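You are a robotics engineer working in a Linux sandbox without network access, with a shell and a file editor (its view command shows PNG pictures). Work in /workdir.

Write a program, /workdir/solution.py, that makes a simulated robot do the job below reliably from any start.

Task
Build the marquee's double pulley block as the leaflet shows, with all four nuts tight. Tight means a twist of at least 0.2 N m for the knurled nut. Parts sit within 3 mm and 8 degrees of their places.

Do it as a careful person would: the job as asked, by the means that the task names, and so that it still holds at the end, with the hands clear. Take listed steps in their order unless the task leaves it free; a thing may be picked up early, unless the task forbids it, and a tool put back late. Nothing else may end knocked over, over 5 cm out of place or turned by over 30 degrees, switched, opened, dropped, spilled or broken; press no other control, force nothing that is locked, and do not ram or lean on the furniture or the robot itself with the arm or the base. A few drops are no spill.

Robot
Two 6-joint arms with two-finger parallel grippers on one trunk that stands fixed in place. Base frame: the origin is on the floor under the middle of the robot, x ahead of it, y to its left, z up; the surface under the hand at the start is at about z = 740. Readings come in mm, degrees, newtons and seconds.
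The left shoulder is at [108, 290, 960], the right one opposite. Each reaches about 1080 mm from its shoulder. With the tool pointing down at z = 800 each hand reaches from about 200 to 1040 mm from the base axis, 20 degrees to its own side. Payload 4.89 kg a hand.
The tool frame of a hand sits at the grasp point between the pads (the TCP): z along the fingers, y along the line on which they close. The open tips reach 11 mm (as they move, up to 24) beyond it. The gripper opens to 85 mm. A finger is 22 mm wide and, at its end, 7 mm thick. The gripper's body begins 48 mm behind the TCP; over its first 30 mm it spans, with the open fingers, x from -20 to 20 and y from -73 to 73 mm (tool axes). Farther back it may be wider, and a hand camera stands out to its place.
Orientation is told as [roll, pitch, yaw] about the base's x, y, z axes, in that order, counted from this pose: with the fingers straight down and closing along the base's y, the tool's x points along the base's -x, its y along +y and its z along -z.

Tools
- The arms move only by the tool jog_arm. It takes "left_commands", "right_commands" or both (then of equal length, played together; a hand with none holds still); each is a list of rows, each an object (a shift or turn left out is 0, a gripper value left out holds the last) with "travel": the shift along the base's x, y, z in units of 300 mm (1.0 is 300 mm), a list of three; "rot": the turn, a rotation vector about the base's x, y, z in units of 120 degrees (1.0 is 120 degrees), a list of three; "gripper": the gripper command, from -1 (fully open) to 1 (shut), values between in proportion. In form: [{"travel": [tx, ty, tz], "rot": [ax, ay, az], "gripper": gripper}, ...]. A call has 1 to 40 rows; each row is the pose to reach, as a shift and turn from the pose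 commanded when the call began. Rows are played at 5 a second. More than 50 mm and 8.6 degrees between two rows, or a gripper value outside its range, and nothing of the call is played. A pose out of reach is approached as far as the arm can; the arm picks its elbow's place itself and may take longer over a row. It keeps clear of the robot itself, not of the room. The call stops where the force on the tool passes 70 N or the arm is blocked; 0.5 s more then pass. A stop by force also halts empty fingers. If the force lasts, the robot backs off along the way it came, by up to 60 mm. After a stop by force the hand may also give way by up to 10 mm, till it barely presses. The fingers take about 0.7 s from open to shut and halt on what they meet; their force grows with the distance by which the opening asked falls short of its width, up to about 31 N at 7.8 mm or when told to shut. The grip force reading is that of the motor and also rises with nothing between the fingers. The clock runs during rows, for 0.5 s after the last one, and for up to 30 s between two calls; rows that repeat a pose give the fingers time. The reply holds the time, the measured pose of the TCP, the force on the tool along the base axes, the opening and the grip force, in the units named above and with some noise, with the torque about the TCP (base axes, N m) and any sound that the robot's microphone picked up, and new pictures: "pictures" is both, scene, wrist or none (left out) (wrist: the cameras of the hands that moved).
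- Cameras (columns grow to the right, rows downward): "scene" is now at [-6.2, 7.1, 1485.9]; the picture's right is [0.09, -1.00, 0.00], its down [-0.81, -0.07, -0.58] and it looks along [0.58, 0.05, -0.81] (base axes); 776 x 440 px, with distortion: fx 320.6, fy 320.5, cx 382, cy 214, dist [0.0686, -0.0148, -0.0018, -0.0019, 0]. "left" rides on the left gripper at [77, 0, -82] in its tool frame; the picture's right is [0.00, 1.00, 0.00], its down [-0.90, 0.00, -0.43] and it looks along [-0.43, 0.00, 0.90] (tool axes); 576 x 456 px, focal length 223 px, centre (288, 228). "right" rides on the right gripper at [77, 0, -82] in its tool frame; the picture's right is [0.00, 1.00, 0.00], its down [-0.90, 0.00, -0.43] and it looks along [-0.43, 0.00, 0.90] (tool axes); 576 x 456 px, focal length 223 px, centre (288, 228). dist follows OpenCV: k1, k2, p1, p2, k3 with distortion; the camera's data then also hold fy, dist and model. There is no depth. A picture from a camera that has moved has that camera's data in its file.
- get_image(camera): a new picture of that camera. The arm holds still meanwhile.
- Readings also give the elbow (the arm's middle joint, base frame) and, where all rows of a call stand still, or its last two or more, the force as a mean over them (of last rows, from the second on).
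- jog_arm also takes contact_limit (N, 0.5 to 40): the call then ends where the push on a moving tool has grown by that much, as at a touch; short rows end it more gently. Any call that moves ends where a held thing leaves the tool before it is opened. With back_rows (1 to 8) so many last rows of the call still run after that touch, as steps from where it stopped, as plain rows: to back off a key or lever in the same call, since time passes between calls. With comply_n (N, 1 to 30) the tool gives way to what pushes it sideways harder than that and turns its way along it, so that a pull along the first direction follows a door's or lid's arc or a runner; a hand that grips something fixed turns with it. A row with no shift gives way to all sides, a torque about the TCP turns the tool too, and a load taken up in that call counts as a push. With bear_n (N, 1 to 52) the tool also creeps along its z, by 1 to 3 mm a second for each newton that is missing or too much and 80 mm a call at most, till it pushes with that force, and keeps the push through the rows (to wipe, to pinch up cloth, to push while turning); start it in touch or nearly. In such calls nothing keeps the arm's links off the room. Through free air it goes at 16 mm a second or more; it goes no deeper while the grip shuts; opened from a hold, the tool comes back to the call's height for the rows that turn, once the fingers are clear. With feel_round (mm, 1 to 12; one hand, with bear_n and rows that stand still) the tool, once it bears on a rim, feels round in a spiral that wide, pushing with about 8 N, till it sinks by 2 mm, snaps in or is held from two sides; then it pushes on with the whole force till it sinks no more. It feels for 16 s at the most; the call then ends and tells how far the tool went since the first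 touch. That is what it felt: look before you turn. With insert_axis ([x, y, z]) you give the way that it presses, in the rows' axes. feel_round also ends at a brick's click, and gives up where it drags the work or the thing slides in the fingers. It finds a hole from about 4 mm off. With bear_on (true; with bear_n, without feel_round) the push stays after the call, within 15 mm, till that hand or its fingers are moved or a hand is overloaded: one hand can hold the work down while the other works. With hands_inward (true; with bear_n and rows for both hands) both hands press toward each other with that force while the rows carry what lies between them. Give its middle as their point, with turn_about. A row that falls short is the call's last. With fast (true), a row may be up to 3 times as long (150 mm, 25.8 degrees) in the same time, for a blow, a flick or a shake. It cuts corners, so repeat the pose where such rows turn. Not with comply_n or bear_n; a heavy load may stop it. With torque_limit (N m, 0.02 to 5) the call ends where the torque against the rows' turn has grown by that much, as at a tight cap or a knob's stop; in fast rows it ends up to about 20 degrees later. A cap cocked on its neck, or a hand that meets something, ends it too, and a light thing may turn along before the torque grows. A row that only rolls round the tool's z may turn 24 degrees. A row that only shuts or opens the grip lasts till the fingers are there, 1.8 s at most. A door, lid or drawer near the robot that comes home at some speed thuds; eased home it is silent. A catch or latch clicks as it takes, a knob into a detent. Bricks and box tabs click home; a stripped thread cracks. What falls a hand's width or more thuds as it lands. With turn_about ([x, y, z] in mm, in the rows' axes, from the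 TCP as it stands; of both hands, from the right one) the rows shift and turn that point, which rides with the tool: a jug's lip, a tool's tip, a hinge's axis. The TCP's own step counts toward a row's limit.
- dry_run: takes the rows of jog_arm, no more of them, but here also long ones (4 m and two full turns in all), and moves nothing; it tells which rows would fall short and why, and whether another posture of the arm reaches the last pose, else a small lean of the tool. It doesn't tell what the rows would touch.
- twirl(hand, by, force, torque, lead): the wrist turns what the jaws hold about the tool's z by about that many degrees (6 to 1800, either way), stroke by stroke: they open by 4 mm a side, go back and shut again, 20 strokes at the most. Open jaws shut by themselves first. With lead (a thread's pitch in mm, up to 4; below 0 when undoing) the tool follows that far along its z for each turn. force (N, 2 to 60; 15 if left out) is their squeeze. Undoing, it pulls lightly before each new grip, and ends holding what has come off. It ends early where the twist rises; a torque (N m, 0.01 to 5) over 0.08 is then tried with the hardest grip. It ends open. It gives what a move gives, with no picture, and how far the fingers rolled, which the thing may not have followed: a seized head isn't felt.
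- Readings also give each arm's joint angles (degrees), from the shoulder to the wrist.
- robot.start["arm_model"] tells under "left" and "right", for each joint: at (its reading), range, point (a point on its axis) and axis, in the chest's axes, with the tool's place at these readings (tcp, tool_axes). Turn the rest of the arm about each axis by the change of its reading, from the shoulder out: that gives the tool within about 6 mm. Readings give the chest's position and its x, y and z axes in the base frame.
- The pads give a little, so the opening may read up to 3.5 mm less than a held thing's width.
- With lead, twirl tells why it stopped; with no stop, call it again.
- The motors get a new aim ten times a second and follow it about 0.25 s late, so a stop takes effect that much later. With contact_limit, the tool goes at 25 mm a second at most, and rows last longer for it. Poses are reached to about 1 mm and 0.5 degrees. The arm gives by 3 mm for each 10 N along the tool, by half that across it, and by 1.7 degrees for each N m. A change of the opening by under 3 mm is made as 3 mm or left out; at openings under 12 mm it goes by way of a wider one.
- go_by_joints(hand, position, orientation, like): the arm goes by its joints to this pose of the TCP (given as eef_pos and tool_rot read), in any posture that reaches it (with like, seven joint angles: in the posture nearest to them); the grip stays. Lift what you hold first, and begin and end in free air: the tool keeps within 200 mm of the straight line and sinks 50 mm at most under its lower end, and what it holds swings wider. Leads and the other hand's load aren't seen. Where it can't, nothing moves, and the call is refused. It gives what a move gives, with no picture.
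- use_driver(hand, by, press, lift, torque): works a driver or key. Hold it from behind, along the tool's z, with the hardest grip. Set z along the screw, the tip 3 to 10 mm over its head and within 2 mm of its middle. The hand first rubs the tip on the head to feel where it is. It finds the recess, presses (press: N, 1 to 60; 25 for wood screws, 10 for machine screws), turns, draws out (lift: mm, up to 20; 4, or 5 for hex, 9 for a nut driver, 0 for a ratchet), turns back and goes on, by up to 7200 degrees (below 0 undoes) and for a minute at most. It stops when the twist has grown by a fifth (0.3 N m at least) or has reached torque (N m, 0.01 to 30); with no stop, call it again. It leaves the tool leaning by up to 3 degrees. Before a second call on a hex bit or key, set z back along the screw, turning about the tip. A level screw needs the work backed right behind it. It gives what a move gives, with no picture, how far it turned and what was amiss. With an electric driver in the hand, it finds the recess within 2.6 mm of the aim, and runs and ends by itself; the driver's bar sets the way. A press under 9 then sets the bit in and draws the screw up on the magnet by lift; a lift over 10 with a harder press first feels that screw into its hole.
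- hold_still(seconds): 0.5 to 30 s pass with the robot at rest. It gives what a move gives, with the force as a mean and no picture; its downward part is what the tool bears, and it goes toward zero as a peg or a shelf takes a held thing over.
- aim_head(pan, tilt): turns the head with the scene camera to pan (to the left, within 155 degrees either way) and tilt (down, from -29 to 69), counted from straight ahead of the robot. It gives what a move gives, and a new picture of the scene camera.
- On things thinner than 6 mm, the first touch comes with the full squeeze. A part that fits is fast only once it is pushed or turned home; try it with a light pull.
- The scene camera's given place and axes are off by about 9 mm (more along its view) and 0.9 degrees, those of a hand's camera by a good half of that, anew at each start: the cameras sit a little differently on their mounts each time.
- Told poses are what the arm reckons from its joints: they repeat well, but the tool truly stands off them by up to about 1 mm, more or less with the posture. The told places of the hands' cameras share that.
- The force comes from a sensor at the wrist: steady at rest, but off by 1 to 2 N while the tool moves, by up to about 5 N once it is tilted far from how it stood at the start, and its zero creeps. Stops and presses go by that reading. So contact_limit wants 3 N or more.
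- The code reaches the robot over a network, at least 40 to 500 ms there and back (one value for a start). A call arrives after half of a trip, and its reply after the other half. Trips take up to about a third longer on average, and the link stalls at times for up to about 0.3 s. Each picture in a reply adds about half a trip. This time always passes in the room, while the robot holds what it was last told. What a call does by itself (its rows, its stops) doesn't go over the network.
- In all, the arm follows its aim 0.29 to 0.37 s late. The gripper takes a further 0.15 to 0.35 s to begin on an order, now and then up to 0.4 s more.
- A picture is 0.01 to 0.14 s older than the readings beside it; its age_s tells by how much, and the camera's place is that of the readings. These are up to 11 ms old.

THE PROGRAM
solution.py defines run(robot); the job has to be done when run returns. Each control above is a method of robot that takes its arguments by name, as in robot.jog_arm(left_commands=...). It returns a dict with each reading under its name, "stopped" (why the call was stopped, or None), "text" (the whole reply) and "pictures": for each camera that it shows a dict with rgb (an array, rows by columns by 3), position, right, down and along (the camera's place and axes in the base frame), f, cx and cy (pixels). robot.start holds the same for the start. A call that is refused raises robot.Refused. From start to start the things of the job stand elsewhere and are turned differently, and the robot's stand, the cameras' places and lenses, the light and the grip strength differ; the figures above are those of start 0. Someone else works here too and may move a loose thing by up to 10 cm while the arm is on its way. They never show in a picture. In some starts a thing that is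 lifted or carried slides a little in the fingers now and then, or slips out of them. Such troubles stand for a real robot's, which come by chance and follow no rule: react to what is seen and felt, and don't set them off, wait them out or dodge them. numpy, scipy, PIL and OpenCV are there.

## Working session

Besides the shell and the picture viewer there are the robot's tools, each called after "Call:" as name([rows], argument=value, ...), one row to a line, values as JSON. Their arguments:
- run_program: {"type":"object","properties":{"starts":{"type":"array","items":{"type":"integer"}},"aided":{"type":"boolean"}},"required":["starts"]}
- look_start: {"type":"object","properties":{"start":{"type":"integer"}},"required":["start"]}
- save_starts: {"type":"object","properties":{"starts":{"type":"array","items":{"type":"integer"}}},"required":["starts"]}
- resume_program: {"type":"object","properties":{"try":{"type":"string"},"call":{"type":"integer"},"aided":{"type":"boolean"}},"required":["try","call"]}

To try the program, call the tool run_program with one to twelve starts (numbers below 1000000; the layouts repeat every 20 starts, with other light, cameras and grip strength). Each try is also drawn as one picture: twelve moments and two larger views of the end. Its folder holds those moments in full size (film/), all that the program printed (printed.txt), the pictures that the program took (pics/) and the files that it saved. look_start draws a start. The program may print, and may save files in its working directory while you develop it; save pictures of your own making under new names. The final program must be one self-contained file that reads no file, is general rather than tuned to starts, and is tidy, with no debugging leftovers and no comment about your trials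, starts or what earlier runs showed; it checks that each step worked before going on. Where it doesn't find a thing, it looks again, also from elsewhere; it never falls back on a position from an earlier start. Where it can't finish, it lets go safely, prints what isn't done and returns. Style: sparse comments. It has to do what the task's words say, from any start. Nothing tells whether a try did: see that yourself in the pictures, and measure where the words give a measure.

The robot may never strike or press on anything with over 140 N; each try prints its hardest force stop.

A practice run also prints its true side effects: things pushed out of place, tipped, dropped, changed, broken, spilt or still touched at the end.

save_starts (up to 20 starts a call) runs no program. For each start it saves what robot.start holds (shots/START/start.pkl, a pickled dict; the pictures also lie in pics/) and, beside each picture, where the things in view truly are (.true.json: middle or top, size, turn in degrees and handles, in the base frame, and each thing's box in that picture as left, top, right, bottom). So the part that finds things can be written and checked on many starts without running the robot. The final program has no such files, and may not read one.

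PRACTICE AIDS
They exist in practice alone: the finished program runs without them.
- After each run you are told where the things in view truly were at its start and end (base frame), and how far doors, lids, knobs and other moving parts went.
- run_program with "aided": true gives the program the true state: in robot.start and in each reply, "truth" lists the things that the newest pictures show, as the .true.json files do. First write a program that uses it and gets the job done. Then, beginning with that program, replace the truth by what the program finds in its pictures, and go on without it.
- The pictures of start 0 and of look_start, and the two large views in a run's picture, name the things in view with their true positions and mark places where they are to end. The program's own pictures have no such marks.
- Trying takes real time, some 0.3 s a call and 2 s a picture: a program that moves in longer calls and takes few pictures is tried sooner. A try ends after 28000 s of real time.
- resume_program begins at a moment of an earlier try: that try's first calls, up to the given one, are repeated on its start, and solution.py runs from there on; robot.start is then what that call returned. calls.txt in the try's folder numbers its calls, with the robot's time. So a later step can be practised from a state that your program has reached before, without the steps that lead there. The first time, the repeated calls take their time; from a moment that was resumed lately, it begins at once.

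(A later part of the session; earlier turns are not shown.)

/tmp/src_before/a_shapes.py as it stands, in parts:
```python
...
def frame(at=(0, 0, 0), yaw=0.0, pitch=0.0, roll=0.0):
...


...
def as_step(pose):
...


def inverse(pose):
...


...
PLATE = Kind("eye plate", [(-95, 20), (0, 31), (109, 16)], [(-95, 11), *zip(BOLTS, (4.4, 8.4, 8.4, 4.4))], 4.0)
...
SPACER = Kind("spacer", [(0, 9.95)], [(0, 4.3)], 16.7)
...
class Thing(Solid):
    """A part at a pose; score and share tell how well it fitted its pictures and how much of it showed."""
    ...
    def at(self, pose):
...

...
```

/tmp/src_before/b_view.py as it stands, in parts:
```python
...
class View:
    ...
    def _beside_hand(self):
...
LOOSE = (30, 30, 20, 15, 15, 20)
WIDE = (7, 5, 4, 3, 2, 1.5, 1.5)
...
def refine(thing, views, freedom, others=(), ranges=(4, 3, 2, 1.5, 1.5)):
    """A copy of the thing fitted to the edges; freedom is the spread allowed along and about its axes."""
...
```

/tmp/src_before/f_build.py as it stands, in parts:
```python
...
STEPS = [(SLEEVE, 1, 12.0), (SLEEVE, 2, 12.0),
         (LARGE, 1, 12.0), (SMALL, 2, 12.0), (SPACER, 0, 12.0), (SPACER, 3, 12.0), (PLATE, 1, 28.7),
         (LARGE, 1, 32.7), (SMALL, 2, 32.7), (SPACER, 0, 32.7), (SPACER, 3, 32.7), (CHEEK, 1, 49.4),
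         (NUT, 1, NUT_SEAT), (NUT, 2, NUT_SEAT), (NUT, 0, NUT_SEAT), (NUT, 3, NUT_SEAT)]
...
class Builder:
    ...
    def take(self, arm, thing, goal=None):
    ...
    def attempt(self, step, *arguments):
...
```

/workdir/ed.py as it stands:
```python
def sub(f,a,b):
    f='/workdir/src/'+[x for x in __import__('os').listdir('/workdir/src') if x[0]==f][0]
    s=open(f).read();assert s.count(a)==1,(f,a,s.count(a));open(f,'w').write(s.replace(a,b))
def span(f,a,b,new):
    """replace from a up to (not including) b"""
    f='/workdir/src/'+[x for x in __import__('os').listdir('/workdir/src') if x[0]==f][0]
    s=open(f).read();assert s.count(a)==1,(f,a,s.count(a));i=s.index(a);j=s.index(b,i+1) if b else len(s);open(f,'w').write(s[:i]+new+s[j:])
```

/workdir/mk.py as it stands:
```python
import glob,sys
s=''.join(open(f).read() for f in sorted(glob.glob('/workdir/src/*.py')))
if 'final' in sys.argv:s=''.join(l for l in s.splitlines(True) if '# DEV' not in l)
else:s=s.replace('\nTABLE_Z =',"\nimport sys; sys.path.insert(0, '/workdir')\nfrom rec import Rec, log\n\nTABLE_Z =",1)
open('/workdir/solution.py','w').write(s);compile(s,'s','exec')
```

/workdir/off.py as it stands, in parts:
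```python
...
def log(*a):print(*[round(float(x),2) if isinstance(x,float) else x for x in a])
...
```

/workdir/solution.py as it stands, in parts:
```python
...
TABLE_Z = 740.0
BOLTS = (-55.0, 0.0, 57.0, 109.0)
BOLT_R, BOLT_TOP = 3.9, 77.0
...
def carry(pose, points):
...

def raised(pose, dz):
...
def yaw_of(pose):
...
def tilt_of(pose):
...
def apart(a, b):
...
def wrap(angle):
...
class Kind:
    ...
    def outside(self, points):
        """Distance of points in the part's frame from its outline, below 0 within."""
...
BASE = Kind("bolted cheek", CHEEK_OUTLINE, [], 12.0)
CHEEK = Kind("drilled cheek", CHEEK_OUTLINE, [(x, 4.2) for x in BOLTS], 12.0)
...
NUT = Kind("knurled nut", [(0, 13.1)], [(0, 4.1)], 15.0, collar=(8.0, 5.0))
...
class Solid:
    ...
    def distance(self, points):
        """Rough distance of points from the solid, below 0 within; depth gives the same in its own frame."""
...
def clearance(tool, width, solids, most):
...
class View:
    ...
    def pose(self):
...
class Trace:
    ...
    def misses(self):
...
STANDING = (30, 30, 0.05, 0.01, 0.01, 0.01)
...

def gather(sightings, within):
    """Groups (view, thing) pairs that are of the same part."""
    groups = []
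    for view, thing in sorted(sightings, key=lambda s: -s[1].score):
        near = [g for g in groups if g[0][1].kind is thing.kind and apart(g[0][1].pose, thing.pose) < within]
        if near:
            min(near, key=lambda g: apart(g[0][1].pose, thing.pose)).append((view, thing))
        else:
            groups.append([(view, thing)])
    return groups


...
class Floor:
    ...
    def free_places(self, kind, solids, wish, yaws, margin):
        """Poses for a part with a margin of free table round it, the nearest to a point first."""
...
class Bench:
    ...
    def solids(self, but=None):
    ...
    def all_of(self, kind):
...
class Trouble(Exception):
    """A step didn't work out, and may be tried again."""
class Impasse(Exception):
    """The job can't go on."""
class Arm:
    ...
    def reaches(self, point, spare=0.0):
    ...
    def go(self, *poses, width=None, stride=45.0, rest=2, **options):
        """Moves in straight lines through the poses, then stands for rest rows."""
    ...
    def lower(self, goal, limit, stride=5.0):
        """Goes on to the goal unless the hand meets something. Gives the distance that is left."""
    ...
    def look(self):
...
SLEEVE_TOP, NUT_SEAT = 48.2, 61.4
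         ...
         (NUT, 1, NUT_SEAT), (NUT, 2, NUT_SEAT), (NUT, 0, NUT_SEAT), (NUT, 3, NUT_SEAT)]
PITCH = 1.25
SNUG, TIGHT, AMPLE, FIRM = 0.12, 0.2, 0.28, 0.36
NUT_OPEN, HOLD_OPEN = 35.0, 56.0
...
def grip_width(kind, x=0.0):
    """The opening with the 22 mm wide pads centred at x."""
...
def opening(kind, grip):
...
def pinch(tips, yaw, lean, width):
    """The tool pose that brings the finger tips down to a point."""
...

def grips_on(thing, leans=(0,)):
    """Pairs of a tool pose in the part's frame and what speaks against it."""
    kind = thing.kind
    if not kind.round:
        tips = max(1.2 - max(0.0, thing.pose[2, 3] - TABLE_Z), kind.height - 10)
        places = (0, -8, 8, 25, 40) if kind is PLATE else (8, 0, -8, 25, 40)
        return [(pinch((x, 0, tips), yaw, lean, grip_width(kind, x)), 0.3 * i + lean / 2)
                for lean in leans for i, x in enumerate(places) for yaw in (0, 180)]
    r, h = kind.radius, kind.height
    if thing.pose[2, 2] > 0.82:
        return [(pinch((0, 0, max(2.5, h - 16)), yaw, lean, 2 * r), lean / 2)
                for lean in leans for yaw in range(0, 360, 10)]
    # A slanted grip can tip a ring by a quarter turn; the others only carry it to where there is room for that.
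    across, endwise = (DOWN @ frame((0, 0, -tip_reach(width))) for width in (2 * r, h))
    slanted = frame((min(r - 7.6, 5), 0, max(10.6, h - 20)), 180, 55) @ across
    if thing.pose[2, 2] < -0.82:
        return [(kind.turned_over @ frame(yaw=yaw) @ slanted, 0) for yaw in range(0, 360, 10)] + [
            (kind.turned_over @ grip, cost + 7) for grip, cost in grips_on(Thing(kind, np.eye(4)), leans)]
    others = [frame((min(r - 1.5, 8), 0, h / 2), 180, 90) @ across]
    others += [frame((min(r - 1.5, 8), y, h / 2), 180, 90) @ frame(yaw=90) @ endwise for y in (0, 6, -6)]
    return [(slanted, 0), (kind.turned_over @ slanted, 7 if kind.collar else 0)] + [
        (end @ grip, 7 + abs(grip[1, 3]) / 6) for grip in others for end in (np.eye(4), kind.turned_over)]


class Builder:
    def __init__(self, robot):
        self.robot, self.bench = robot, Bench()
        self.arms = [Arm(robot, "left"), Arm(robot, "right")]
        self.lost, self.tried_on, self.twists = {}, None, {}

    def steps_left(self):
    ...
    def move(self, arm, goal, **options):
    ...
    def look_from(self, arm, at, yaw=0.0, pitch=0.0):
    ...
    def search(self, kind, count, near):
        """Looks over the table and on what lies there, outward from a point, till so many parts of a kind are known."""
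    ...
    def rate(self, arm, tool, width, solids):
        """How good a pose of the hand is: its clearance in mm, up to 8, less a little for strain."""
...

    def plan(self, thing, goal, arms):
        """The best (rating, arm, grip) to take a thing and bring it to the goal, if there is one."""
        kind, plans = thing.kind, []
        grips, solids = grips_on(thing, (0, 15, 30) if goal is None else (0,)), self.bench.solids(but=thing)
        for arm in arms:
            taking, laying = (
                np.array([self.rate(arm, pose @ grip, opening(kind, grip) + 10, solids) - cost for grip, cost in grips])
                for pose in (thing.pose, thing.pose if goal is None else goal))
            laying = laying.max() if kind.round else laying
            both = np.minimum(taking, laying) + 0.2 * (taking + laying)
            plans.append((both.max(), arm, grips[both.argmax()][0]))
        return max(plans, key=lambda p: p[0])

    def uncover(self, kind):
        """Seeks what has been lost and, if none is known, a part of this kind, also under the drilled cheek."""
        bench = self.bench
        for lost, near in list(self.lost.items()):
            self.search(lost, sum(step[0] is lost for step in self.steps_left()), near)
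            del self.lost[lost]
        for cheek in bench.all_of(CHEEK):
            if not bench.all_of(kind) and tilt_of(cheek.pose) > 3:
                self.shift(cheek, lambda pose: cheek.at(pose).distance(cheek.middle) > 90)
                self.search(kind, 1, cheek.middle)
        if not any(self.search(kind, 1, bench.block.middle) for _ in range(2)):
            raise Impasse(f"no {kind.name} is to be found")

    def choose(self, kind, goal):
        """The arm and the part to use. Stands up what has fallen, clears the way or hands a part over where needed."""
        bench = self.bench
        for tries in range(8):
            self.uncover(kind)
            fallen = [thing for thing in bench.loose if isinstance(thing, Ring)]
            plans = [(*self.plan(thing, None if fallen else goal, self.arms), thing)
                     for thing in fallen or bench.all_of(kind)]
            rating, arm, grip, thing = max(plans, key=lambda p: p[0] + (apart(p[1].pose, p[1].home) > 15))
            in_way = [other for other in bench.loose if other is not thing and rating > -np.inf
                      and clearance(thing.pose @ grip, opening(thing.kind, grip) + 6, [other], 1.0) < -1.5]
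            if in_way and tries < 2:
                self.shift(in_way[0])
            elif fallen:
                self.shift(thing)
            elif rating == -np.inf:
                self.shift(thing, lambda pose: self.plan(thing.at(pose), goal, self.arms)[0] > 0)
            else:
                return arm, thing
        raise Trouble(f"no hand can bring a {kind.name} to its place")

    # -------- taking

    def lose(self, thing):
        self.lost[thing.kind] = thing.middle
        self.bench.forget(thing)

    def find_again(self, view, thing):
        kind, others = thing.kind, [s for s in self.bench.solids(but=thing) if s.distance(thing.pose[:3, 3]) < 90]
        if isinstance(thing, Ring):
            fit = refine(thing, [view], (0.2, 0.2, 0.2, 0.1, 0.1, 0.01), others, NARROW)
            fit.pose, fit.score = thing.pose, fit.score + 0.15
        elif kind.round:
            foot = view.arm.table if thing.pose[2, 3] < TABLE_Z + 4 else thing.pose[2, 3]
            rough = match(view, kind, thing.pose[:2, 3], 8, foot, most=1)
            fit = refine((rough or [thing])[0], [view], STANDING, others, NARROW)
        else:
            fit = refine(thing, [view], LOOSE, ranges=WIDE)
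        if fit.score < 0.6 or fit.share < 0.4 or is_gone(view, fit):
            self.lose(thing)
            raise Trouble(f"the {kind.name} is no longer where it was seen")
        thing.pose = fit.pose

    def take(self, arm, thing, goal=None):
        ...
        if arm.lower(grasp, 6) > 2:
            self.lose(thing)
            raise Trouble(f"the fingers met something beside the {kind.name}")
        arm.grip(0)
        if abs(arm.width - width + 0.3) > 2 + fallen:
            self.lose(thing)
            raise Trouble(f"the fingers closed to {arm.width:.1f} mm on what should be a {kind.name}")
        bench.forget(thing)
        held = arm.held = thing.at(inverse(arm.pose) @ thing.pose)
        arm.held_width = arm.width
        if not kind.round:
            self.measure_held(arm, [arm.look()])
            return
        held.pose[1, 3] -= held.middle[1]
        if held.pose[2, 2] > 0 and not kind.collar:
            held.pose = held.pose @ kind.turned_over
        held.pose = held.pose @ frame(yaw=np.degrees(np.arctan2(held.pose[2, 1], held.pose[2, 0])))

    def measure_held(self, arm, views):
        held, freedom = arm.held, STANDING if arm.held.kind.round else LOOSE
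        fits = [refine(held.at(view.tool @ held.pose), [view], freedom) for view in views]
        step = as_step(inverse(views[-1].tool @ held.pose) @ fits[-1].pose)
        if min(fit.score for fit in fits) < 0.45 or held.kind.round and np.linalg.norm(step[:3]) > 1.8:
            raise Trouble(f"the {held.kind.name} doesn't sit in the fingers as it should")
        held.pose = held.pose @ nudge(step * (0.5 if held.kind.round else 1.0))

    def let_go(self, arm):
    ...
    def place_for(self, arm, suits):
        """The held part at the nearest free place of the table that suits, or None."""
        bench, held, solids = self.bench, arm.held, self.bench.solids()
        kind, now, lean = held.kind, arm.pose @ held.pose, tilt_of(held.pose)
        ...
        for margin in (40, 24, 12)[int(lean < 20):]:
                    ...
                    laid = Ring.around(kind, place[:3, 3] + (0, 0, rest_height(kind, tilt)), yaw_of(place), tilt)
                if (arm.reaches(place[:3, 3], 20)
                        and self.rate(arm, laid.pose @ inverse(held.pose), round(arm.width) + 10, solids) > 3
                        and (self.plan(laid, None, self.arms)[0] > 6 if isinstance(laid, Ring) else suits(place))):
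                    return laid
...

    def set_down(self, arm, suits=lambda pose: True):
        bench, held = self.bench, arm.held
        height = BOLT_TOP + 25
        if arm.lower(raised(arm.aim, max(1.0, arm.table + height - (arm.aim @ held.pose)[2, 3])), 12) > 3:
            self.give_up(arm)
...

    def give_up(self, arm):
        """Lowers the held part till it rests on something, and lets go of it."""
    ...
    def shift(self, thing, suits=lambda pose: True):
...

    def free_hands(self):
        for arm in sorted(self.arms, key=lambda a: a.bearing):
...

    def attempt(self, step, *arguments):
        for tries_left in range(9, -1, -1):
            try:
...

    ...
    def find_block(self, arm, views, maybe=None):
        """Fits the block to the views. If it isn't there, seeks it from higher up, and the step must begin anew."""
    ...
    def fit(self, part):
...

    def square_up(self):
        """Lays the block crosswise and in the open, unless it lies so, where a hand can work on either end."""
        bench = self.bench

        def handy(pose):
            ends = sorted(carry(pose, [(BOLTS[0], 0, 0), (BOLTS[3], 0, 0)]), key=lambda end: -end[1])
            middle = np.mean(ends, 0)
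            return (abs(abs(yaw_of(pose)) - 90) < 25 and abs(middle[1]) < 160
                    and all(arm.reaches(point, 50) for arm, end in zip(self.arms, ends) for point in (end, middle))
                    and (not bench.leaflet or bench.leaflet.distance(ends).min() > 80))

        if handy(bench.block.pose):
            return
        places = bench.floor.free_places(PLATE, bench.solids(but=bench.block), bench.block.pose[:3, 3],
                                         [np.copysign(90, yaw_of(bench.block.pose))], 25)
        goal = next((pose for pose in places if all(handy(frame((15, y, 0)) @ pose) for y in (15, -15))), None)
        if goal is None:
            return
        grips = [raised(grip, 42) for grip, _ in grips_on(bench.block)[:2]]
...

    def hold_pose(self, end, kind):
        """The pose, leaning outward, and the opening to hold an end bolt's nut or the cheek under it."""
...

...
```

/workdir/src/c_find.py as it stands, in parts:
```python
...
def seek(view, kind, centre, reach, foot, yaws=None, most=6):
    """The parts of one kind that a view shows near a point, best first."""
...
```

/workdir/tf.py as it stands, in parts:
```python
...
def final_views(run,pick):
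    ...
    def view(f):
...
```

View /tmp/b.png

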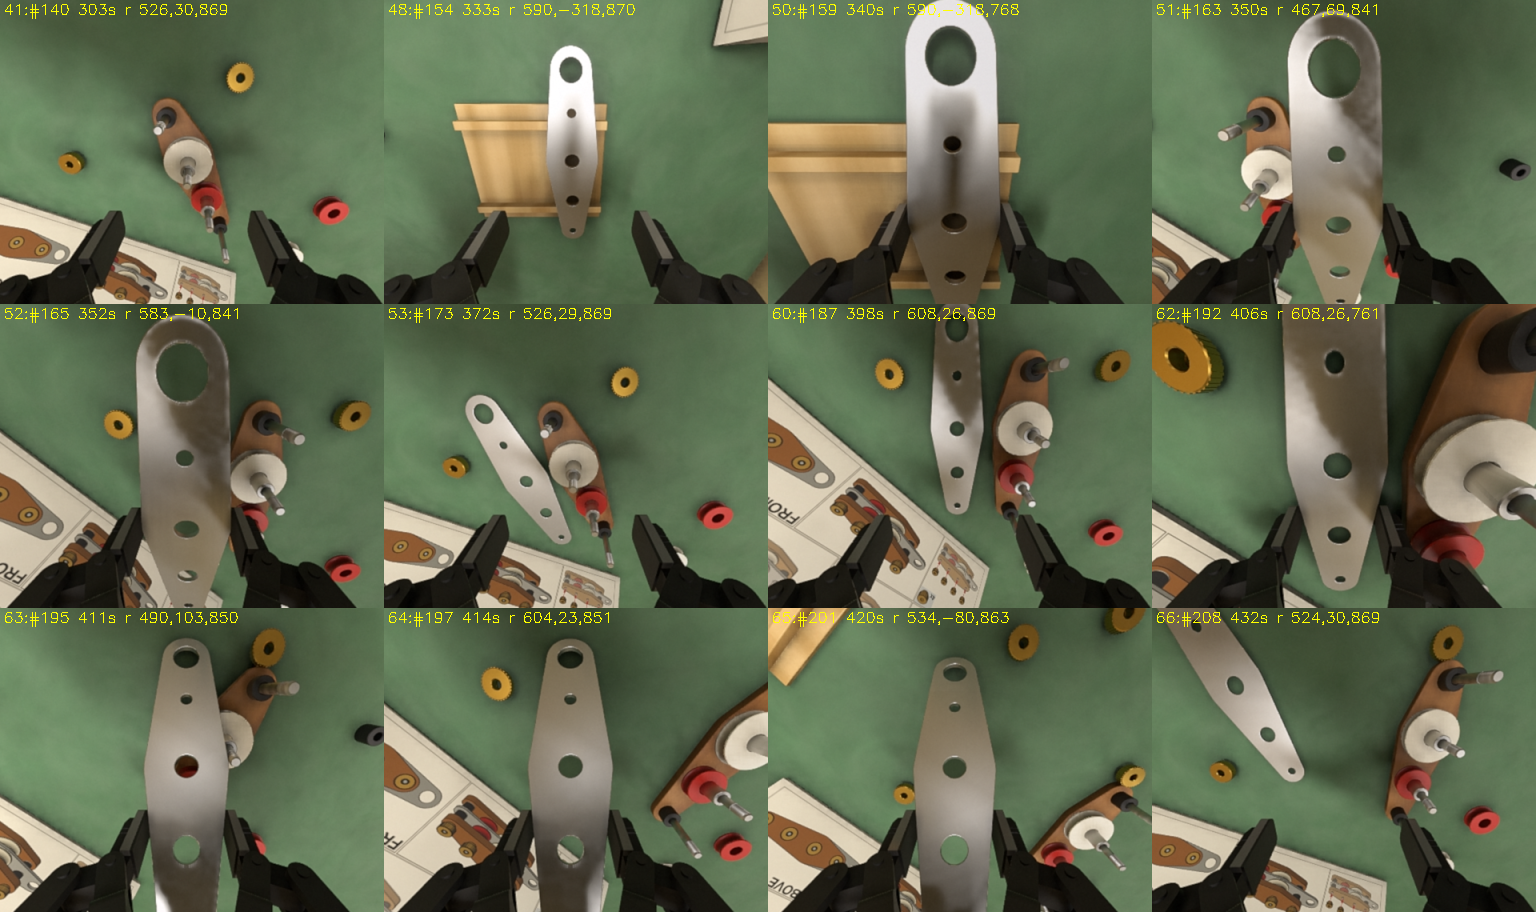

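View /tmp/a.png

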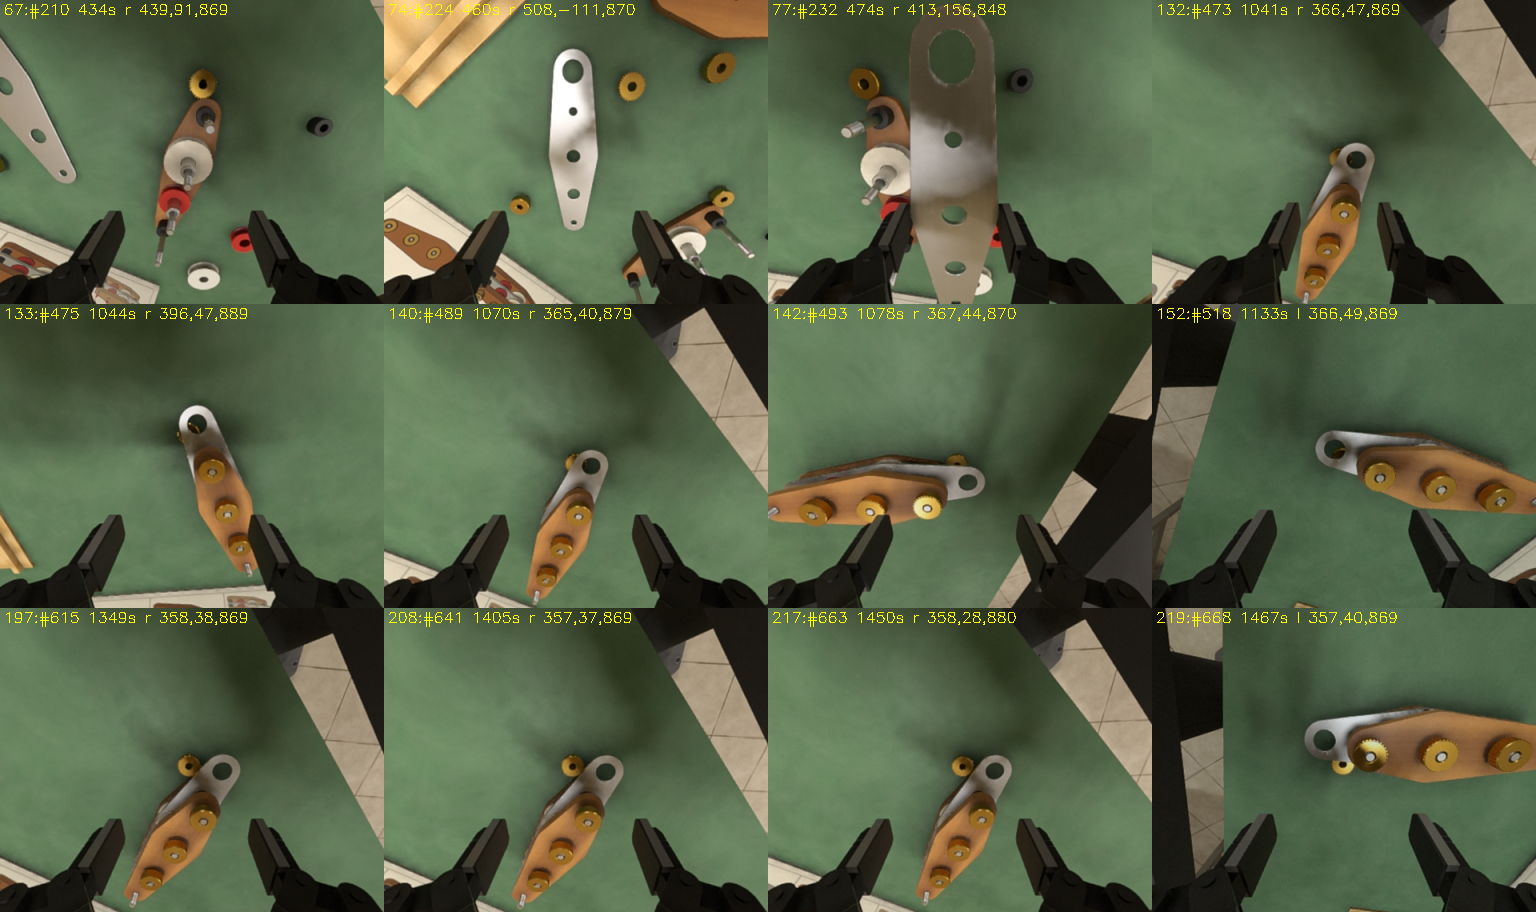

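```bash
cd /workdir && cat > tp.py <<'E'
from tf import *
V=final_views('033_start132',lambda fs:[fs[i] for i in(48,49,50,51,52,60,61,62,63,64)])
for v in V[2:5]:v.width=62;v.clear=v._beside_hand()
for v in V[7:]:v.width=54;v.clear=v._beside_hand()
p=seek(V[0],PLATE,(590,-318),60,756)[0];p=refine(p,[V[1]],LOOSE,ranges=WIDE);p=refine(p,[V[2]],LOOSE);log(as_step(p.pose),p.score)
held=inverse(V[2].tool)@p.pose;ims=[]
for v in V[3:5]:
    for rg in ((4,3,2,1.5,1.5),WIDE,(14,10)+WIDE):
        f=refine(p.at(v.tool@held),[v],LOOSE,ranges=rg);log(rg,as_step(inverse(v.tool@held)@f.pose),f.score)
    for pitch in(-12,-8,-4,4,8,12):
        f=refine(p.at(v.tool@held@frame(pitch=pitch)),[v],LOOSE,ranges=WIDE);log('  pitch',pitch,as_step(inverse(v.tool@held)@f.pose),f.score)
E
python tp.py; grep -h '^held' runs/02[48]_*/log.txt runs/018*/log.txt | python -c "
import sys,re,numpy as np
np.set_printoptions(suppress=True,precision=1)
for l in sys.stdin:
    v=np.array(re.findall(r'\[([^\]]*)\]',l)[1].split(),float)
    if np.linalg.norm(v)>1.5:print(v,l.split('q')[1].strip())
"
```

```text
[ 589.34 -318.24  755.88   -0.09   -0.4   -87.12] 0.91
(4, 3, 2, 1.5, 1.5) [ 4.34  0.05 -2.68 -0.55  3.9   0.04] 0.65
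(7, 5, 4, 3, 2, 1.5, 1.5) [ 4.67  0.1  -3.09 -0.27  4.74  0.04] 0.93
(14, 10, 7, 5, 4, 3, 2, 1.5, 1.5) [ 4.67  0.1  -3.09 -0.26  4.74  0.04] 0.92
  pitch -12 [-0.93  0.38  2.05 -5.55 -9.71 -0.41] 0.27
  pitch -8 [ 3.97 -0.07 -0.79 -6.34  1.55 -0.19] 0.46
  pitch -4 [ 4.55  0.06 -2.71 -1.89  4.12  0.06] 0.7
  pitch 4 [ 4.67  0.1  -3.09 -0.26  4.74  0.04] 0.93
  pitch 8 [ 4.67  0.1  -3.09 -0.26  4.74  0.04] 0.92
  pitch 12 [ 4.68  0.1  -3.08 -0.23  4.75  0.05] 0.92
(4, 3, 2, 1.5, 1.5) [ 3.18  0.12 -1.13 -2.26  2.24  0.05] 0.47
(7, 5, 4, 3, 2, 1.5, 1.5) [ 4.68  0.1  -3.04  0.16  4.63  0.01] 0.93
(14, 10, 7, 5, 4, 3, 2, 1.5, 1.5) [ 4.68  0.1  -3.04  0.19  4.63  0.01] 0.93
  pitch -12 [ -1.11   0.49   2.54  -4.95 -10.29  -0.62] 0.33
  pitch -8 [ 2.24  0.01  1.15 -2.07 -3.31 -0.52] 0.32
  pitch -4 [ 4.51  0.04 -1.44 -4.87  2.98  0.09] 0.54
  pitch 4 [ 4.68  0.1  -3.04  0.17  4.63  0.01] 0.93
  pitch 8 [ 4.67  0.1  -3.04  0.19  4.63  0.01] 0.93
  pitch 12 [ 4.63  0.09 -2.97  0.25  4.66  0.02] 0.93
[ 0.3 -0.2  0.2  1.9  0.2 -0.1] 0.88 0.82 0.73
[ 2.6  0.4 -3.   0.9  3.6  0.1] 0.86 0.89 0.74
[-0.3  0.1 -0.4  0.3  3.6  0.1] 0.87 0.87 0.95
[ 0.4  0.  -0.6  0.5  2.5 -0.1] 0.87 0.86 0.9
[ 1.4 -0.7 -0.   0.   0.   0. ] 0.64 0.73
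[ 1.3 -1.2 -0.   0.   0.   0. ] 0.7 0.73
[-2.1  0.7 -0.   0.   0.  -0. ] 0.35 0.77
[ 1.2 -1.1 -0.   0.   0.  -0. ] 0.83 0.77
[ 0.1  0.1 -2.1  1.2  1.5 -0. ] 0.84 0.83 0.83
[-3.4 -0.2 -0.5 -0.1  0.2  0.1] 0.91 0.92 0.91
```

```bash
cd /workdir && python - <<'E'
from ed import *
sub('f','''        held, freedom = arm.held, STANDING if arm.held.kind.round else LOOSE
        fits = [refine(held.at(view.tool @ held.pose), [view], freedom) for view in views]
''','''        held = arm.held
        fits = [refit_held(held.at(view.tool @ held.pose), view) for view in views]
''')
sub('c','''def gather(sightings''','''def refit_held(thing, view):
    if thing.kind.round:
        return refine(thing, [view], STANDING)
    swung = [thing.at(thing.pose @ frame(pitch=pitch)) for pitch in (0, -7, 7)]
    fits = [refine(thing, [view], LOOSE)] + [refine(each, [view], LOOSE, ranges=WIDE) for each in swung]
    return max(fits, key=lambda fit: fit.score + 0.05 * (fit is fits[0]))


def gather(sightings''')
sub('f','''        self.lost, self.tried_on, self.twists = {}, None, {}''','''        self.lost, self.misses, self.tried_on, self.twists = {}, [], None, {}''')
sub('f','''        return [(pinch((x, 0, tips), yaw, lean, grip_width(kind, x)), 0.3 * i + lean / 2)
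                for lean in leans for i, x in enumerate(places) for yaw in (0, 180)]''','''        return [(pinch((x, 0, tips), yaw, lean, grip_width(kind, x)), cost + lean / 2)
                for lean in leans for x, cost in places.items() for yaw in (0, 180)]''')
sub('f','''(0, -8, 8, 25, 40) if kind is PLATE else (8, 0, -8, 25, 40)''','''{0: 0, -8: 0.3, 8: 0.6, 25: 6, 40: 6} if kind is PLATE else {8: 0, 0: 0.3, -8: 0.6, 25: 0.9, 40: 1.2}''')
sub('f','''    def plan(self, thing, goal, arms):''','''    def missed_yaws(self, thing):
        return np.array([yaw for middle, yaw in self.misses if np.linalg.norm(middle - thing.middle) < 20])

    def plan(self, thing, goal, arms):''')
sub('f','''        for arm in arms:
            taking, laying''','''        missed = np.array([sum(abs(wrap(yaw_of(thing.pose @ g) - self.missed_yaws(thing))) < 35) for g, _ in grips])
        for arm in arms:
            taking, laying''')
sub('f','''0.2 * (taking + laying)
''','''0.2 * (taking + laying) - 5 * missed
''')
span('f','    def uncover(','    # -------- taking','''    def uncover(self, kind):
        """Seeks what has been lost and, if none is known, a part of this kind, also under other things."""
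        bench, middle = self.bench, self.bench.block.middle
        for lost, near in list(self.lost.items()):
            self.search(lost, sum(step[0] is lost for step in self.steps_left()), near)
            del self.lost[lost]
        for cheek in bench.all_of(CHEEK):
            if not bench.all_of(kind) and tilt_of(cheek.pose) > 3:
                self.shift(cheek, lambda pose: cheek.at(pose).distance(cheek.middle) > 90)
                self.search(kind, 1, cheek.middle)
        if not self.search(kind, 1, middle):
            self.shift_block(yaw_of(bench.block.pose), lambda pose: abs(carry(inverse(pose), middle)[1]) > 80)
            if not self.search(kind, 1, middle):
                raise Impasse(f"no {kind.name} is to be found")

    def in_the_way(self, thing, grip):
        """What has to be moved before a thing can be taken so, or None."""
        block, middle = self.bench.block, thing.middle
        movable = [other for other in self.bench.loose if other is not thing]
        if BASE.outside(carry(inverse(block.pose), middle)) > 0 and middle[2] < TABLE_Z + 30:
            if len(self.missed_yaws(thing)) > 1 and block.distance(middle) < thing.kind.radius + 22:
                return block
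            movable.append(block)
        width = opening(thing.kind, grip) + 6
        return next((other for other in movable if clearance(thing.pose @ grip, width, [other], 1.0) < -1.5), None)

    def choose(self, kind, goal):
        """The arm and the part to use. Stands up what has fallen, clears the way or hands a part over where needed."""
        bench = self.bench
        for tries in range(8):
            self.uncover(kind)
            fallen = [thing for thing in bench.loose if isinstance(thing, Ring)]
            plans = [(*self.plan(thing, None if fallen else goal, self.arms), thing)
                     for thing in fallen or bench.all_of(kind)]
            rating, arm, grip, thing = max(plans, key=lambda p: p[0] + (apart(p[1].pose, p[1].home) > 15))
            log("plans", [(round(float(p[0]), 1), p[1].name, p[3].pose[:3, 3]) for p in plans])  # DEV
            hindrance = self.in_the_way(thing, grip) if rating > -np.inf and tries < 3 else None
            if hindrance is bench.block:
                self.shift_block(yaw_of(bench.block.pose), lambda pose: apart(pose, bench.block.pose) > 15)
                self.lose(thing)
            elif hindrance or fallen:
                self.shift(hindrance or thing)
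            elif rating == -np.inf or swings(kind, grip):
                self.shift(thing, lambda pose: self.plan(thing.at(pose), goal, self.arms)[0] > 0)
            else:
                return arm, thing
        raise Trouble(f"no hand can bring a {kind.name} to its place")

''')
sub('f','''def grips_on(thing''','''def swings(kind, grip):
    """Whether a part is too heavy to be lifted so far from its middle."""
    return kind is PLATE and carry(grip, (0, 0, 20))[0] > 19


def grips_on(thing''')
sub('f','''    def find_again(self''','''    def miss(self, thing, tool, reason):
        """Notes that a part couldn't be taken from this side, and gives the trouble to raise."""
        self.misses.append((thing.middle, yaw_of(tool)))
        self.lose(thing)
        return Trouble(reason)

    def find_again(self''')
sub('f','''            self.lose(thing)
            raise Trouble(f"the {kind.name} is no longer''','''            raise self.miss(thing, view.tool, f"the {kind.name} is no longer''')
sub('f','''            self.lose(thing)
            raise Trouble(f"the fingers met''','''            raise self.miss(thing, grasp, f"the fingers met''')
sub('f','''            self.lose(thing)
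            raise Trouble(f"the fingers closed''','''            raise self.miss(thing, grasp, f"the fingers closed''')
sub('f','''                if (arm.reaches(place[:3, 3], 20)
                        and self.rate(arm, laid.pose @ inverse(held.pose), round(arm.width) + 10, solids) > 3
''','''                tool = raised(laid.pose @ inverse(held.pose), 10 * (kind is PLATE))
                if (arm.reaches(place[:3, 3], 20) and self.rate(arm, tool, round(arm.width) + 10, solids) > 3
''')
sub('f','''        bench, held = self.bench, arm.held
        height = BOLT_TOP + 25
''','''        bench, held, height = self.bench, arm.held, BOLT_TOP + 25
        if swings(held.kind, inverse(held.pose)):
            return self.slide_clear(arm)
''')
sub('f','''    def set_down(self''','''    def slide_clear(self, arm):
        laid = self.place_for(arm, lambda pose: abs(wrap(yaw_of(pose) - yaw_of(arm.pose @ arm.held.pose))) < 1)
        if laid:
            arm.go(raised(arm.aim, 2))
            arm.lower(frame((*(laid.pose - arm.aim @ arm.held.pose)[:2, 3], 0)) @ arm.aim, 10)
        laid = arm.held.at(arm.pose @ arm.held.pose)
        self.give_up(arm)
        return laid

    def set_down(self''')
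sub('f','range(9, -1, -1)','range(13, -1, -1)')
span('f','    def square_up(','    def hold_pose','''    def square_up(self):
        """Lays the block crosswise and in the open, unless it lies so, where a hand can work on either end."""
        block = self.bench.block

        def handy(pose):
            ends = sorted(carry(pose, END_BOLTS), key=lambda end: -end[1])
            middle = np.mean(ends, 0)
            return (abs(abs(yaw_of(pose)) - 90) < 25 and abs(middle[1]) < 160 and self.workable(pose)
                    and all(arm.reaches(point, 50) for arm, end in zip(self.arms, ends) for point in (end, middle)))

        def suits(pose):
            return all(handy(frame((15, y, 0)) @ pose) for y in (15, -15))

        if not handy(block.pose) and self.shift_block(np.copysign(90, yaw_of(block.pose)), suits):
            if not handy(block.pose):
                raise Trouble("the block didn't come to lie crosswise")

''')
sub('f','''    def free_hands(self''','''    def workable(self, pose):
        """Whether the block at this pose is within reach and well clear of the leaflet."""
        ends, leaflet = carry(pose, END_BOLTS), self.bench.leaflet
        return (all(any(arm.reaches(end, 30) for arm in self.arms) for end in ends)
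                and (not leaflet or leaflet.distance(ends).min() > 80))

    def shift_block(self, yaw, suits):
        """Carries the block to the nearest free place that suits, if there is one; by a bolt while it has no nut."""
        bench, block = self.bench, self.bench.block
        others = bench.solids(but=block)
        places = bench.floor.free_places(PLATE, others, block.pose[:3, 3], [yaw], 25)
        goal = next((pose for pose in places if self.workable(pose) and suits(pose)), None)
        log("SHIFT BLOCK", block.pose[:2, 3], goal is not None and goal[:2, 3])  # DEV
        if goal is None:
            return False
        grips, width = [pinch((0, 0, NUT_SEAT + 2), turn, 0, 2 * BOLT_R) for turn in (90, 270)], 30
        if any(part.kind is NUT for part in block.parts):
            grips, width = [raised(grip, 42) for grip, _ in grips_on(block)[:2]], 78
        _, arm, grip = max(((sum(self.rate(arm, pose @ grip, width, others) for pose in (block.pose, goal)), arm, grip)
                            for arm in self.arms for grip in grips), key=lambda way: way[0])
        self.move(arm, raised(block.pose @ grip, 60), width=78)
        self.find_block(arm, [arm.look()])
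        arm.go(raised(block.pose @ grip, 30), width=width)
        if arm.lower(block.pose @ grip, 6) > 2:
            raise Trouble("the fingers met something beside the block")
        arm.grip(0)
        arm.go(raised(arm.aim, 22), raised(goal @ grip, 22), stride=12)
        block.pose = arm.pose @ inverse(grip)
        if not arm.stopped:
            arm.lower(raised(arm.aim, arm.table - block.pose[2, 3] - 1), 6, stride=3)
        block.pose[2, 3] = arm.table
        arm.grip(width)
        self.let_go(arm)
        self.find_block(arm, [self.look_from(arm, arm.aim[:3, 3], yaw_of(arm.aim))])
        return True

    def free_hands(self''')
sub('f','''PITCH = 1.25
''','''END_BOLTS = [(BOLTS[0], 0, 0), (BOLTS[-1], 0, 0)]
PITCH = 1.25
''')
E
python mk.py final; awk 'length>120' solution.py
```

```text
(no output)
```

```bash
cd /workdir && python - <<'E'
from ed import *
sub('f','[0] > 19','[0] > 17')
sub('f','thing.kind.radius + 22','thing.kind.radius + 18')
E
cat > hook_crowd.py <<'E'
import os
b=builder;bench=b.bench
def put(thing,pose):
    _,arm,_=b.plan(thing,pose,b.arms);b.take(arm,thing,pose)
    tools=[pose@frame(yaw=y)@inverse(arm.held.pose) for y in (range(0,360,10) if thing.kind.round else [0])]
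    tool=max(tools,key=lambda t:b.rate(arm,t,round(arm.width)+10,bench.solids()))
    b.move(arm,raised(tool,100));arm.go(raised(tool,40));arm.lower(raised(tool,-2),5);arm.grip(arm.width+4);arm.held=None;arm.squeezing=False;b.let_go(arm)
    new=Thing(thing.kind,pose);bench.loose.append(new);return new
def only_near(kind):
    at=bench.block.middle;far=lambda t:t.kind is kind and np.linalg.norm((t.middle-carry(P,(-85,0,0)))[:2])>60
    P=bench.block.pose.copy();al=bench.all_of
    bench.all_of=lambda k:[t for t in al(k) if not far(t)]
def fit(*idx):
    for i in idx:
        k,bolt,seat=ALL[i];b.attempt(b.fit,Thing(k,frame((BOLTS[bolt],0,seat))))
ALL=list(STEPS)
def steps(*idx):STEPS[:]=[ALL[i] for i in idx]
near=lambda k:min(bench.all_of(k),key=lambda t:apart(t.pose,bench.block.pose))
def build():
    b.attempt(b.take_stock);x,y=bench.block.middle[:2]
    case=min({(541,51):1,(605,48):2,(677,90):3,(498,-49):4}.items(),key=lambda c:np.hypot(c[0][0]-x,c[0][1]-y))[1];log('CASE',case)
    if case==1:
        steps(*range(7),9);fit(*range(6))
        b.attempt(lambda:put(near(SPACER),bench.block.pose@frame((-76,-22,0))));fit(6);only_near(SPACER);fit(9)
    if case==2:
        steps(4,5,6,9,10,11,12,13);fit(4,5)
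        b.attempt(lambda:put(near(NUT),bench.block.pose@frame((-89,0,0))));fit(6,9,10,11,12);only_near(NUT);fit(13)
    if case==3:
        steps(4,5,6);fit(4,5)
        b.attempt(lambda:(b.uncover(PLATE),b.shift(near(PLATE))));log('===== set down')
        b.attempt(lambda:(b.uncover(PLATE),b.lose(put(near(PLATE),bench.block.pose@frame((0,-73,0))))));fit(6)
    if case==4:
        steps(4,5,6);fit(4,5)
        b.attempt(lambda:(b.uncover(PLATE),b.lose(put(near(PLATE),bench.rack.pose@frame((-28,-40,0))))))
        a=b.arms[1];b.uncover(PLATE);p=near(PLATE)
        t=p.pose@pinch((135,0,-4),90,0,0);b.move(a,raised(t,30),width=0);a.lower(t,5);a.lower(p.pose@frame((-18,0,0))@inverse(p.pose)@t,10);b.let_go(a);b.lose(p)
        fit(6)
builder.build=build
builder.report=lambda:None
E
echo '{"hook":"hook_crowd.py"}' > cfg.json; python mk.py
```

```text
(no output)
```

Call:
run_program(starts=[12,11,16,5], aided=true)

```text
start 12: the program ran to its end; ended at 465 s after 205 calls; force stops 0; side effects: none; picture: runs/034_start12/film.png
truly, at the start (base frame, mm): bolted cheek middle [541.0, 51.0, 779.0], turned 56.0 degrees; axle sleeve middle [371.0, 50.0, 758.0], turned 20.0 degrees; axle sleeve middle [430.0, -48.0, 758.0], turned -81.0 degrees; large sheave middle [343.0, 288.0, 748.0], turned -94.0 degrees; small sheave middle [489.0, 248.0, 748.0], turned -52.0 degrees; spacer middle [405.0, 143.0, 748.0], turned 127.0 degrees; spacer middle [491.0, -212.0, 748.0], turned 153.0 degrees; large sheave middle [596.0, 261.0, 748.0], turned 107.0 degrees; small sheave middle [296.0, -24.0, 748.0], turned -41.0 degrees; spacer middle [312.0, 179.0, 748.0], turned -149.0 degrees; spacer middle [353.0, -298.0, 748.0], turned 126.0 degrees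; eye plate middle [591.0, -322.0, 758.0], turned -87.0 degrees; drilled cheek middle [287.0, -147.0, 746.0], turned 141.0 degrees; knurled nut middle [415.0, -145.0, 747.0], turned -87.0 degrees; knurled nut middle [424.0, 28.0, 747.0], turned -93.0 degrees; knurled nut middle [610.0, -89.0, 747.0], turned -32.0 degrees
truly, at the end (base frame, mm): bolted cheek middle [399.0, 117.0, 779.0], turned 56.0 degrees; axle sleeve middle [416.0, 143.0, 770.0], turned 17.0 degrees; axle sleeve middle [384.0, 96.0, 770.0], turned -70.0 degrees; large sheave middle [384.0, 96.0, 760.0], turned -118.0 degrees; small sheave middle [489.0, 248.0, 748.0], turned -52.0 degrees; spacer middle [354.0, 50.0, 781.0], turned -80.0 degrees; large sheave middle [596.0, 261.0, 748.0], turned 107.0 degrees; small sheave middle [417.0, 143.0, 760.0], turned -40.0 degrees; spacer middle [353.0, -298.0, 748.0], turned 126.0 degrees; eye plate middle [387.0, 99.0, 771.0], turned 56.0 degrees; drilled cheek middle [287.0, -147.0, 746.0], turned 141.0 degrees; knurled nut middle [415.0, -145.0, 747.0], turned -87.0 degrees; knurled nut middle [424.0, 28.0, 747.0], turned -93.0 degrees; knurled nut middle [610.0, -89.0, 747.0], turned -32.0 degrees; knurled nut middle [334.0, -114.0, 747.0], turned 64.0 degrees; plate rest middle [546.0, -336.0, 748.0], turned -87.0 degrees

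start 11: the program ran to its end; ended at 596 s after 261 calls; force stops 0; side effects: none; picture: runs/034_start11/film.png
truly, at the start (base frame, mm): bolted cheek middle [605.0, 48.0, 779.0], turned -85.0 degrees; axle sleeve middle [576.0, -96.0, 758.0], turned 179.0 degrees; axle sleeve middle [500.0, -16.0, 758.0], turned 70.0 degrees; large sheave middle [467.0, 148.0, 748.0], turned -100.0 degrees; small sheave middle [789.0, 340.0, 748.0], turned 36.0 degrees; spacer middle [405.0, -111.0, 748.0], turned -53.0 degrees; spacer middle [523.0, 42.0, 748.0], turned -148.0 degrees; large sheave middle [426.0, 286.0, 748.0], turned 45.0 degrees; small sheave middle [419.0, 61.0, 748.0], turned -88.0 degrees; spacer middle [501.0, -124.0, 748.0], turned -160.0 degrees; spacer middle [527.0, 282.0, 748.0], turned -131.0 degrees; eye plate middle [641.0, -228.0, 758.0], turned -90.0 degrees; drilled cheek middle [437.0, -364.0, 746.0], turned 5.0 degrees; knurled nut middle [449.0, -9.0, 747.0], turned 47.0 degrees; knurled nut middle [466.0, -68.0, 747.0], turned 45.0 degrees; knurled nut middle [420.0, -201.0, 747.0], turned 68.0 degrees
truly, at the end (base frame, mm): bolted cheek middle [644.0, -10.0, 779.0], turned -86.0 degrees; axle sleeve middle [576.0, -96.0, 758.0], turned 179.0 degrees; axle sleeve middle [500.0, -16.0, 758.0], turned 70.0 degrees; large sheave middle [467.0, 148.0, 748.0], turned -100.0 degrees; small sheave middle [789.0, 340.0, 748.0], turned 36.0 degrees; spacer middle [650.0, -93.0, 781.0], turned -103.0 degrees; large sheave middle [426.0, 286.0, 748.0], turned 45.0 degrees; small sheave middle [419.0, 61.0, 748.0], turned -88.0 degrees; spacer middle [650.0, -93.0, 760.0], turned 160.0 degrees; eye plate middle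 [642.0, 10.0, 771.0], turned -86.0 degrees; drilled cheek middle [644.0, -10.0, 796.0], turned -86.0 degrees; knurled nut middle [646.0, -41.0, 809.0], turned 121.0 degrees; knurled nut middle [466.0, -68.0, 747.0], turned 45.0 degrees; knurled nut middle [420.0, -201.0, 747.0], turned 68.0 degrees; knurled nut middle [642.0, 16.0, 810.0], turned 41.0 degrees; plate rest middle [595.0, -240.0, 748.0], turned -90.0 degrees
Trying again: the spacer is no longer where it was seen.

start 16: the program ran to its end; ended at 381 s after 198 calls; force stops 0; side effects: none; picture: runs/034_start16/film.png
truly, at the start (base frame, mm): bolted cheek middle [677.0, 90.0, 779.0], turned 72.0 degrees; axle sleeve middle [619.0, 321.0, 758.0], turned 126.0 degrees; axle sleeve middle [573.0, 135.0, 758.0], turned 0.0 degrees; large sheave middle [488.0, 217.0, 748.0], turned -30.0 degrees; small sheave middle [430.0, 348.0, 748.0], turned -5.0 degrees; spacer middle [432.0, -123.0, 748.0], turned -10.0 degrees; spacer middle [369.0, 87.0, 748.0], turned 122.0 degrees; large sheave middle [573.0, 428.0, 748.0], turned -155.0 degrees; small sheave middle [504.0, 125.0, 748.0], turned 118.0 degrees; spacer middle [384.0, 254.0, 748.0], turned -131.0 degrees; spacer middle [390.0, -18.0, 748.0], turned -77.0 degrees; eye plate middle [708.0, -192.0, 758.0], turned -94.0 degrees; drilled cheek middle [504.0, -271.0, 746.0], turned -85.0 degrees; knurled nut middle [378.0, -227.0, 747.0], turned -16.0 degrees; knurled nut middle [571.0, 4.0, 747.0], turned 6.0 degrees; knurled nut middle [374.0, 147.0, 747.0], turned 76.0 degrees
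truly, at the end (base frame, mm): bolted cheek middle [633.0, 95.0, 779.0], turned 101.0 degrees; axle sleeve middle [476.0, 486.0, 758.0], turned 155.0 degrees; axle sleeve middle [573.0, 135.0, 758.0], turned 0.0 degrees; large sheave middle [488.0, 217.0, 748.0], turned -30.0 degrees; small sheave middle [430.0, 348.0, 748.0], turned -5.0 degrees; spacer middle [617.0, 176.0, 760.0], turned 133.0 degrees; spacer middle [649.0, 16.0, 760.0], turned 74.0 degrees; large sheave middle [485.0, 678.0, 748.0], turned -116.0 degrees; small sheave middle [504.0, 125.0, 748.0], turned 118.0 degrees; spacer middle [384.0, 254.0, 748.0], turned -131.0 degrees; spacer middle [407.0, -90.0, 748.0], turned -75.0 degrees; eye plate middle [707.0, 262.0, 742.0], turned -91.0 degrees; drilled cheek middle [504.0, -271.0, 746.0], turned -85.0 degrees; knurled nut middle [378.0, -227.0, 747.0], turned -16.0 degrees; knurled nut middle [571.0, 4.0, 747.0], turned 6.0 degrees; knurled nut middle [374.0, 147.0, 747.0], turned 76.0 degrees
Trying again: the spacer is no longer where it was seen.
Trying again: the block isn't where it was.
Trying again: the left hand didn't arrive (stopped in row 6 (left hand): the arm was blocked (forearm on something outside); the commanded pose is now the measured one).
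Trying again: the left hand didn't arrive (stopped in row 5 (left hand): the arm was blocked (forearm on something outside); the commanded pose is now the measured one).
Trying again: the left hand didn't arrive (stopped in row 5 (left hand): the arm was blocked (forearm on something outside); the commanded pose is now the measured one).
Trying again: the left hand didn't arrive (stopped in row 5 (left hand): the arm was blocked (forearm on something outside); the commanded pose is now the measured one).
Trying again: the left hand didn't arrive (stopped in row 5 (left hand): the arm was blocked (forearm on something outside); the commanded pose is now the measured one).
Trying again: the left hand didn't arrive (stopped in row 5 (left hand): the arm was blocked (forearm on something outside); the commanded pose is now the measured one).
Trying again: the left hand didn't arrive (stopped in row 5 (left hand): the arm was blocked (forearm on something outside); the commanded pose is now the measured one).
Trying again: the left hand didn't arrive (stopped in row 5 (left hand): the arm was blocked (forearm on something outside); the commanded pose is now the measured one).
Trying again: the left hand didn't arrive (stopped in row 5 (left hand): the arm was blocked (forearm on something outside); the commanded pose is now the measured one).
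Trying again: the left hand didn't arrive (stopped in row 5 (left hand): the arm was blocked (forearm on something outside); the commanded pose is now the measured one).
Trying again: the left hand didn't arrive (stopped in row 5 (left hand): the arm was blocked (forearm on something outside); the commanded pose is now the measured one).
Trying again: the left hand didn't arrive (stopped in row 5 (left hand): the arm was blocked (forearm on something outside); the commanded pose is now the measured one).
Stopped: the left hand didn't arrive (stopped in row 5 (left hand): the arm was blocked (forearm on something outside); the commanded pose is now the measured one).

start 5: the program ran to its end; ended at 248 s after 118 calls; force stops 0; side effects: none; picture: runs/034_start5/film.png
truly, at the start (base frame, mm): bolted cheek middle [498.0, -49.0, 779.0], turned -95.0 degrees; axle sleeve middle [390.0, -57.0, 758.0], turned 33.0 degrees; axle sleeve middle [432.0, -51.0, 758.0], turned 91.0 degrees; large sheave middle [486.0, 300.0, 748.0], turned 29.0 degrees; small sheave middle [410.0, 74.0, 748.0], turned 19.0 degrees; spacer middle [353.0, 183.0, 748.0], turned -116.0 degrees; spacer middle [569.0, 37.0, 748.0], turned -55.0 degrees; large sheave middle [582.0, 128.0, 748.0], turned 78.0 degrees; small sheave middle [336.0, 127.0, 748.0], turned 84.0 degrees; spacer middle [629.0, -116.0, 748.0], turned -43.0 degrees; spacer middle [367.0, -196.0, 748.0], turned -158.0 degrees; eye plate middle [598.0, -348.0, 758.0], turned -91.0 degrees; drilled cheek middle [397.0, -288.0, 746.0], turned 81.0 degrees; knurled nut middle [372.0, -484.0, 747.0], turned 48.0 degrees; knurled nut middle [323.0, -318.0, 747.0], turned -42.0 degrees; knurled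 nut middle [378.0, -110.0, 747.0], turned -164.0 degrees
truly, at the end (base frame, mm): bolted cheek middle [498.0, -50.0, 779.0], turned -95.0 degrees; axle sleeve middle [390.0, -57.0, 758.0], turned 33.0 degrees; axle sleeve middle [432.0, -51.0, 758.0], turned 91.0 degrees; large sheave middle [486.0, 300.0, 748.0], turned 29.0 degrees; small sheave middle [410.0, 74.0, 748.0], turned 19.0 degrees; spacer middle [490.0, -133.0, 760.0], turned 168.0 degrees; large sheave middle [582.0, 128.0, 748.0], turned 78.0 degrees; small sheave middle [336.0, 127.0, 748.0], turned 84.0 degrees; spacer middle [629.0, -116.0, 748.0], turned -43.0 degrees; spacer middle [367.0, -196.0, 748.0], turned -158.0 degrees; eye plate middle [500.0, -30.0, 771.0], turned -95.0 degrees; drilled cheek middle [397.0, -288.0, 746.0], turned 81.0 degrees; knurled nut middle [372.0, -484.0, 747.0], turned 48.0 degrees; knurled nut middle [323.0, -318.0, 747.0], turned -42.0 degrees; knurled nut middle [378.0, -110.0, 747.0], turned -164.0 degrees; knurled nut middle [492.0, -188.0, 747.0], turned 72.0 degrees
```

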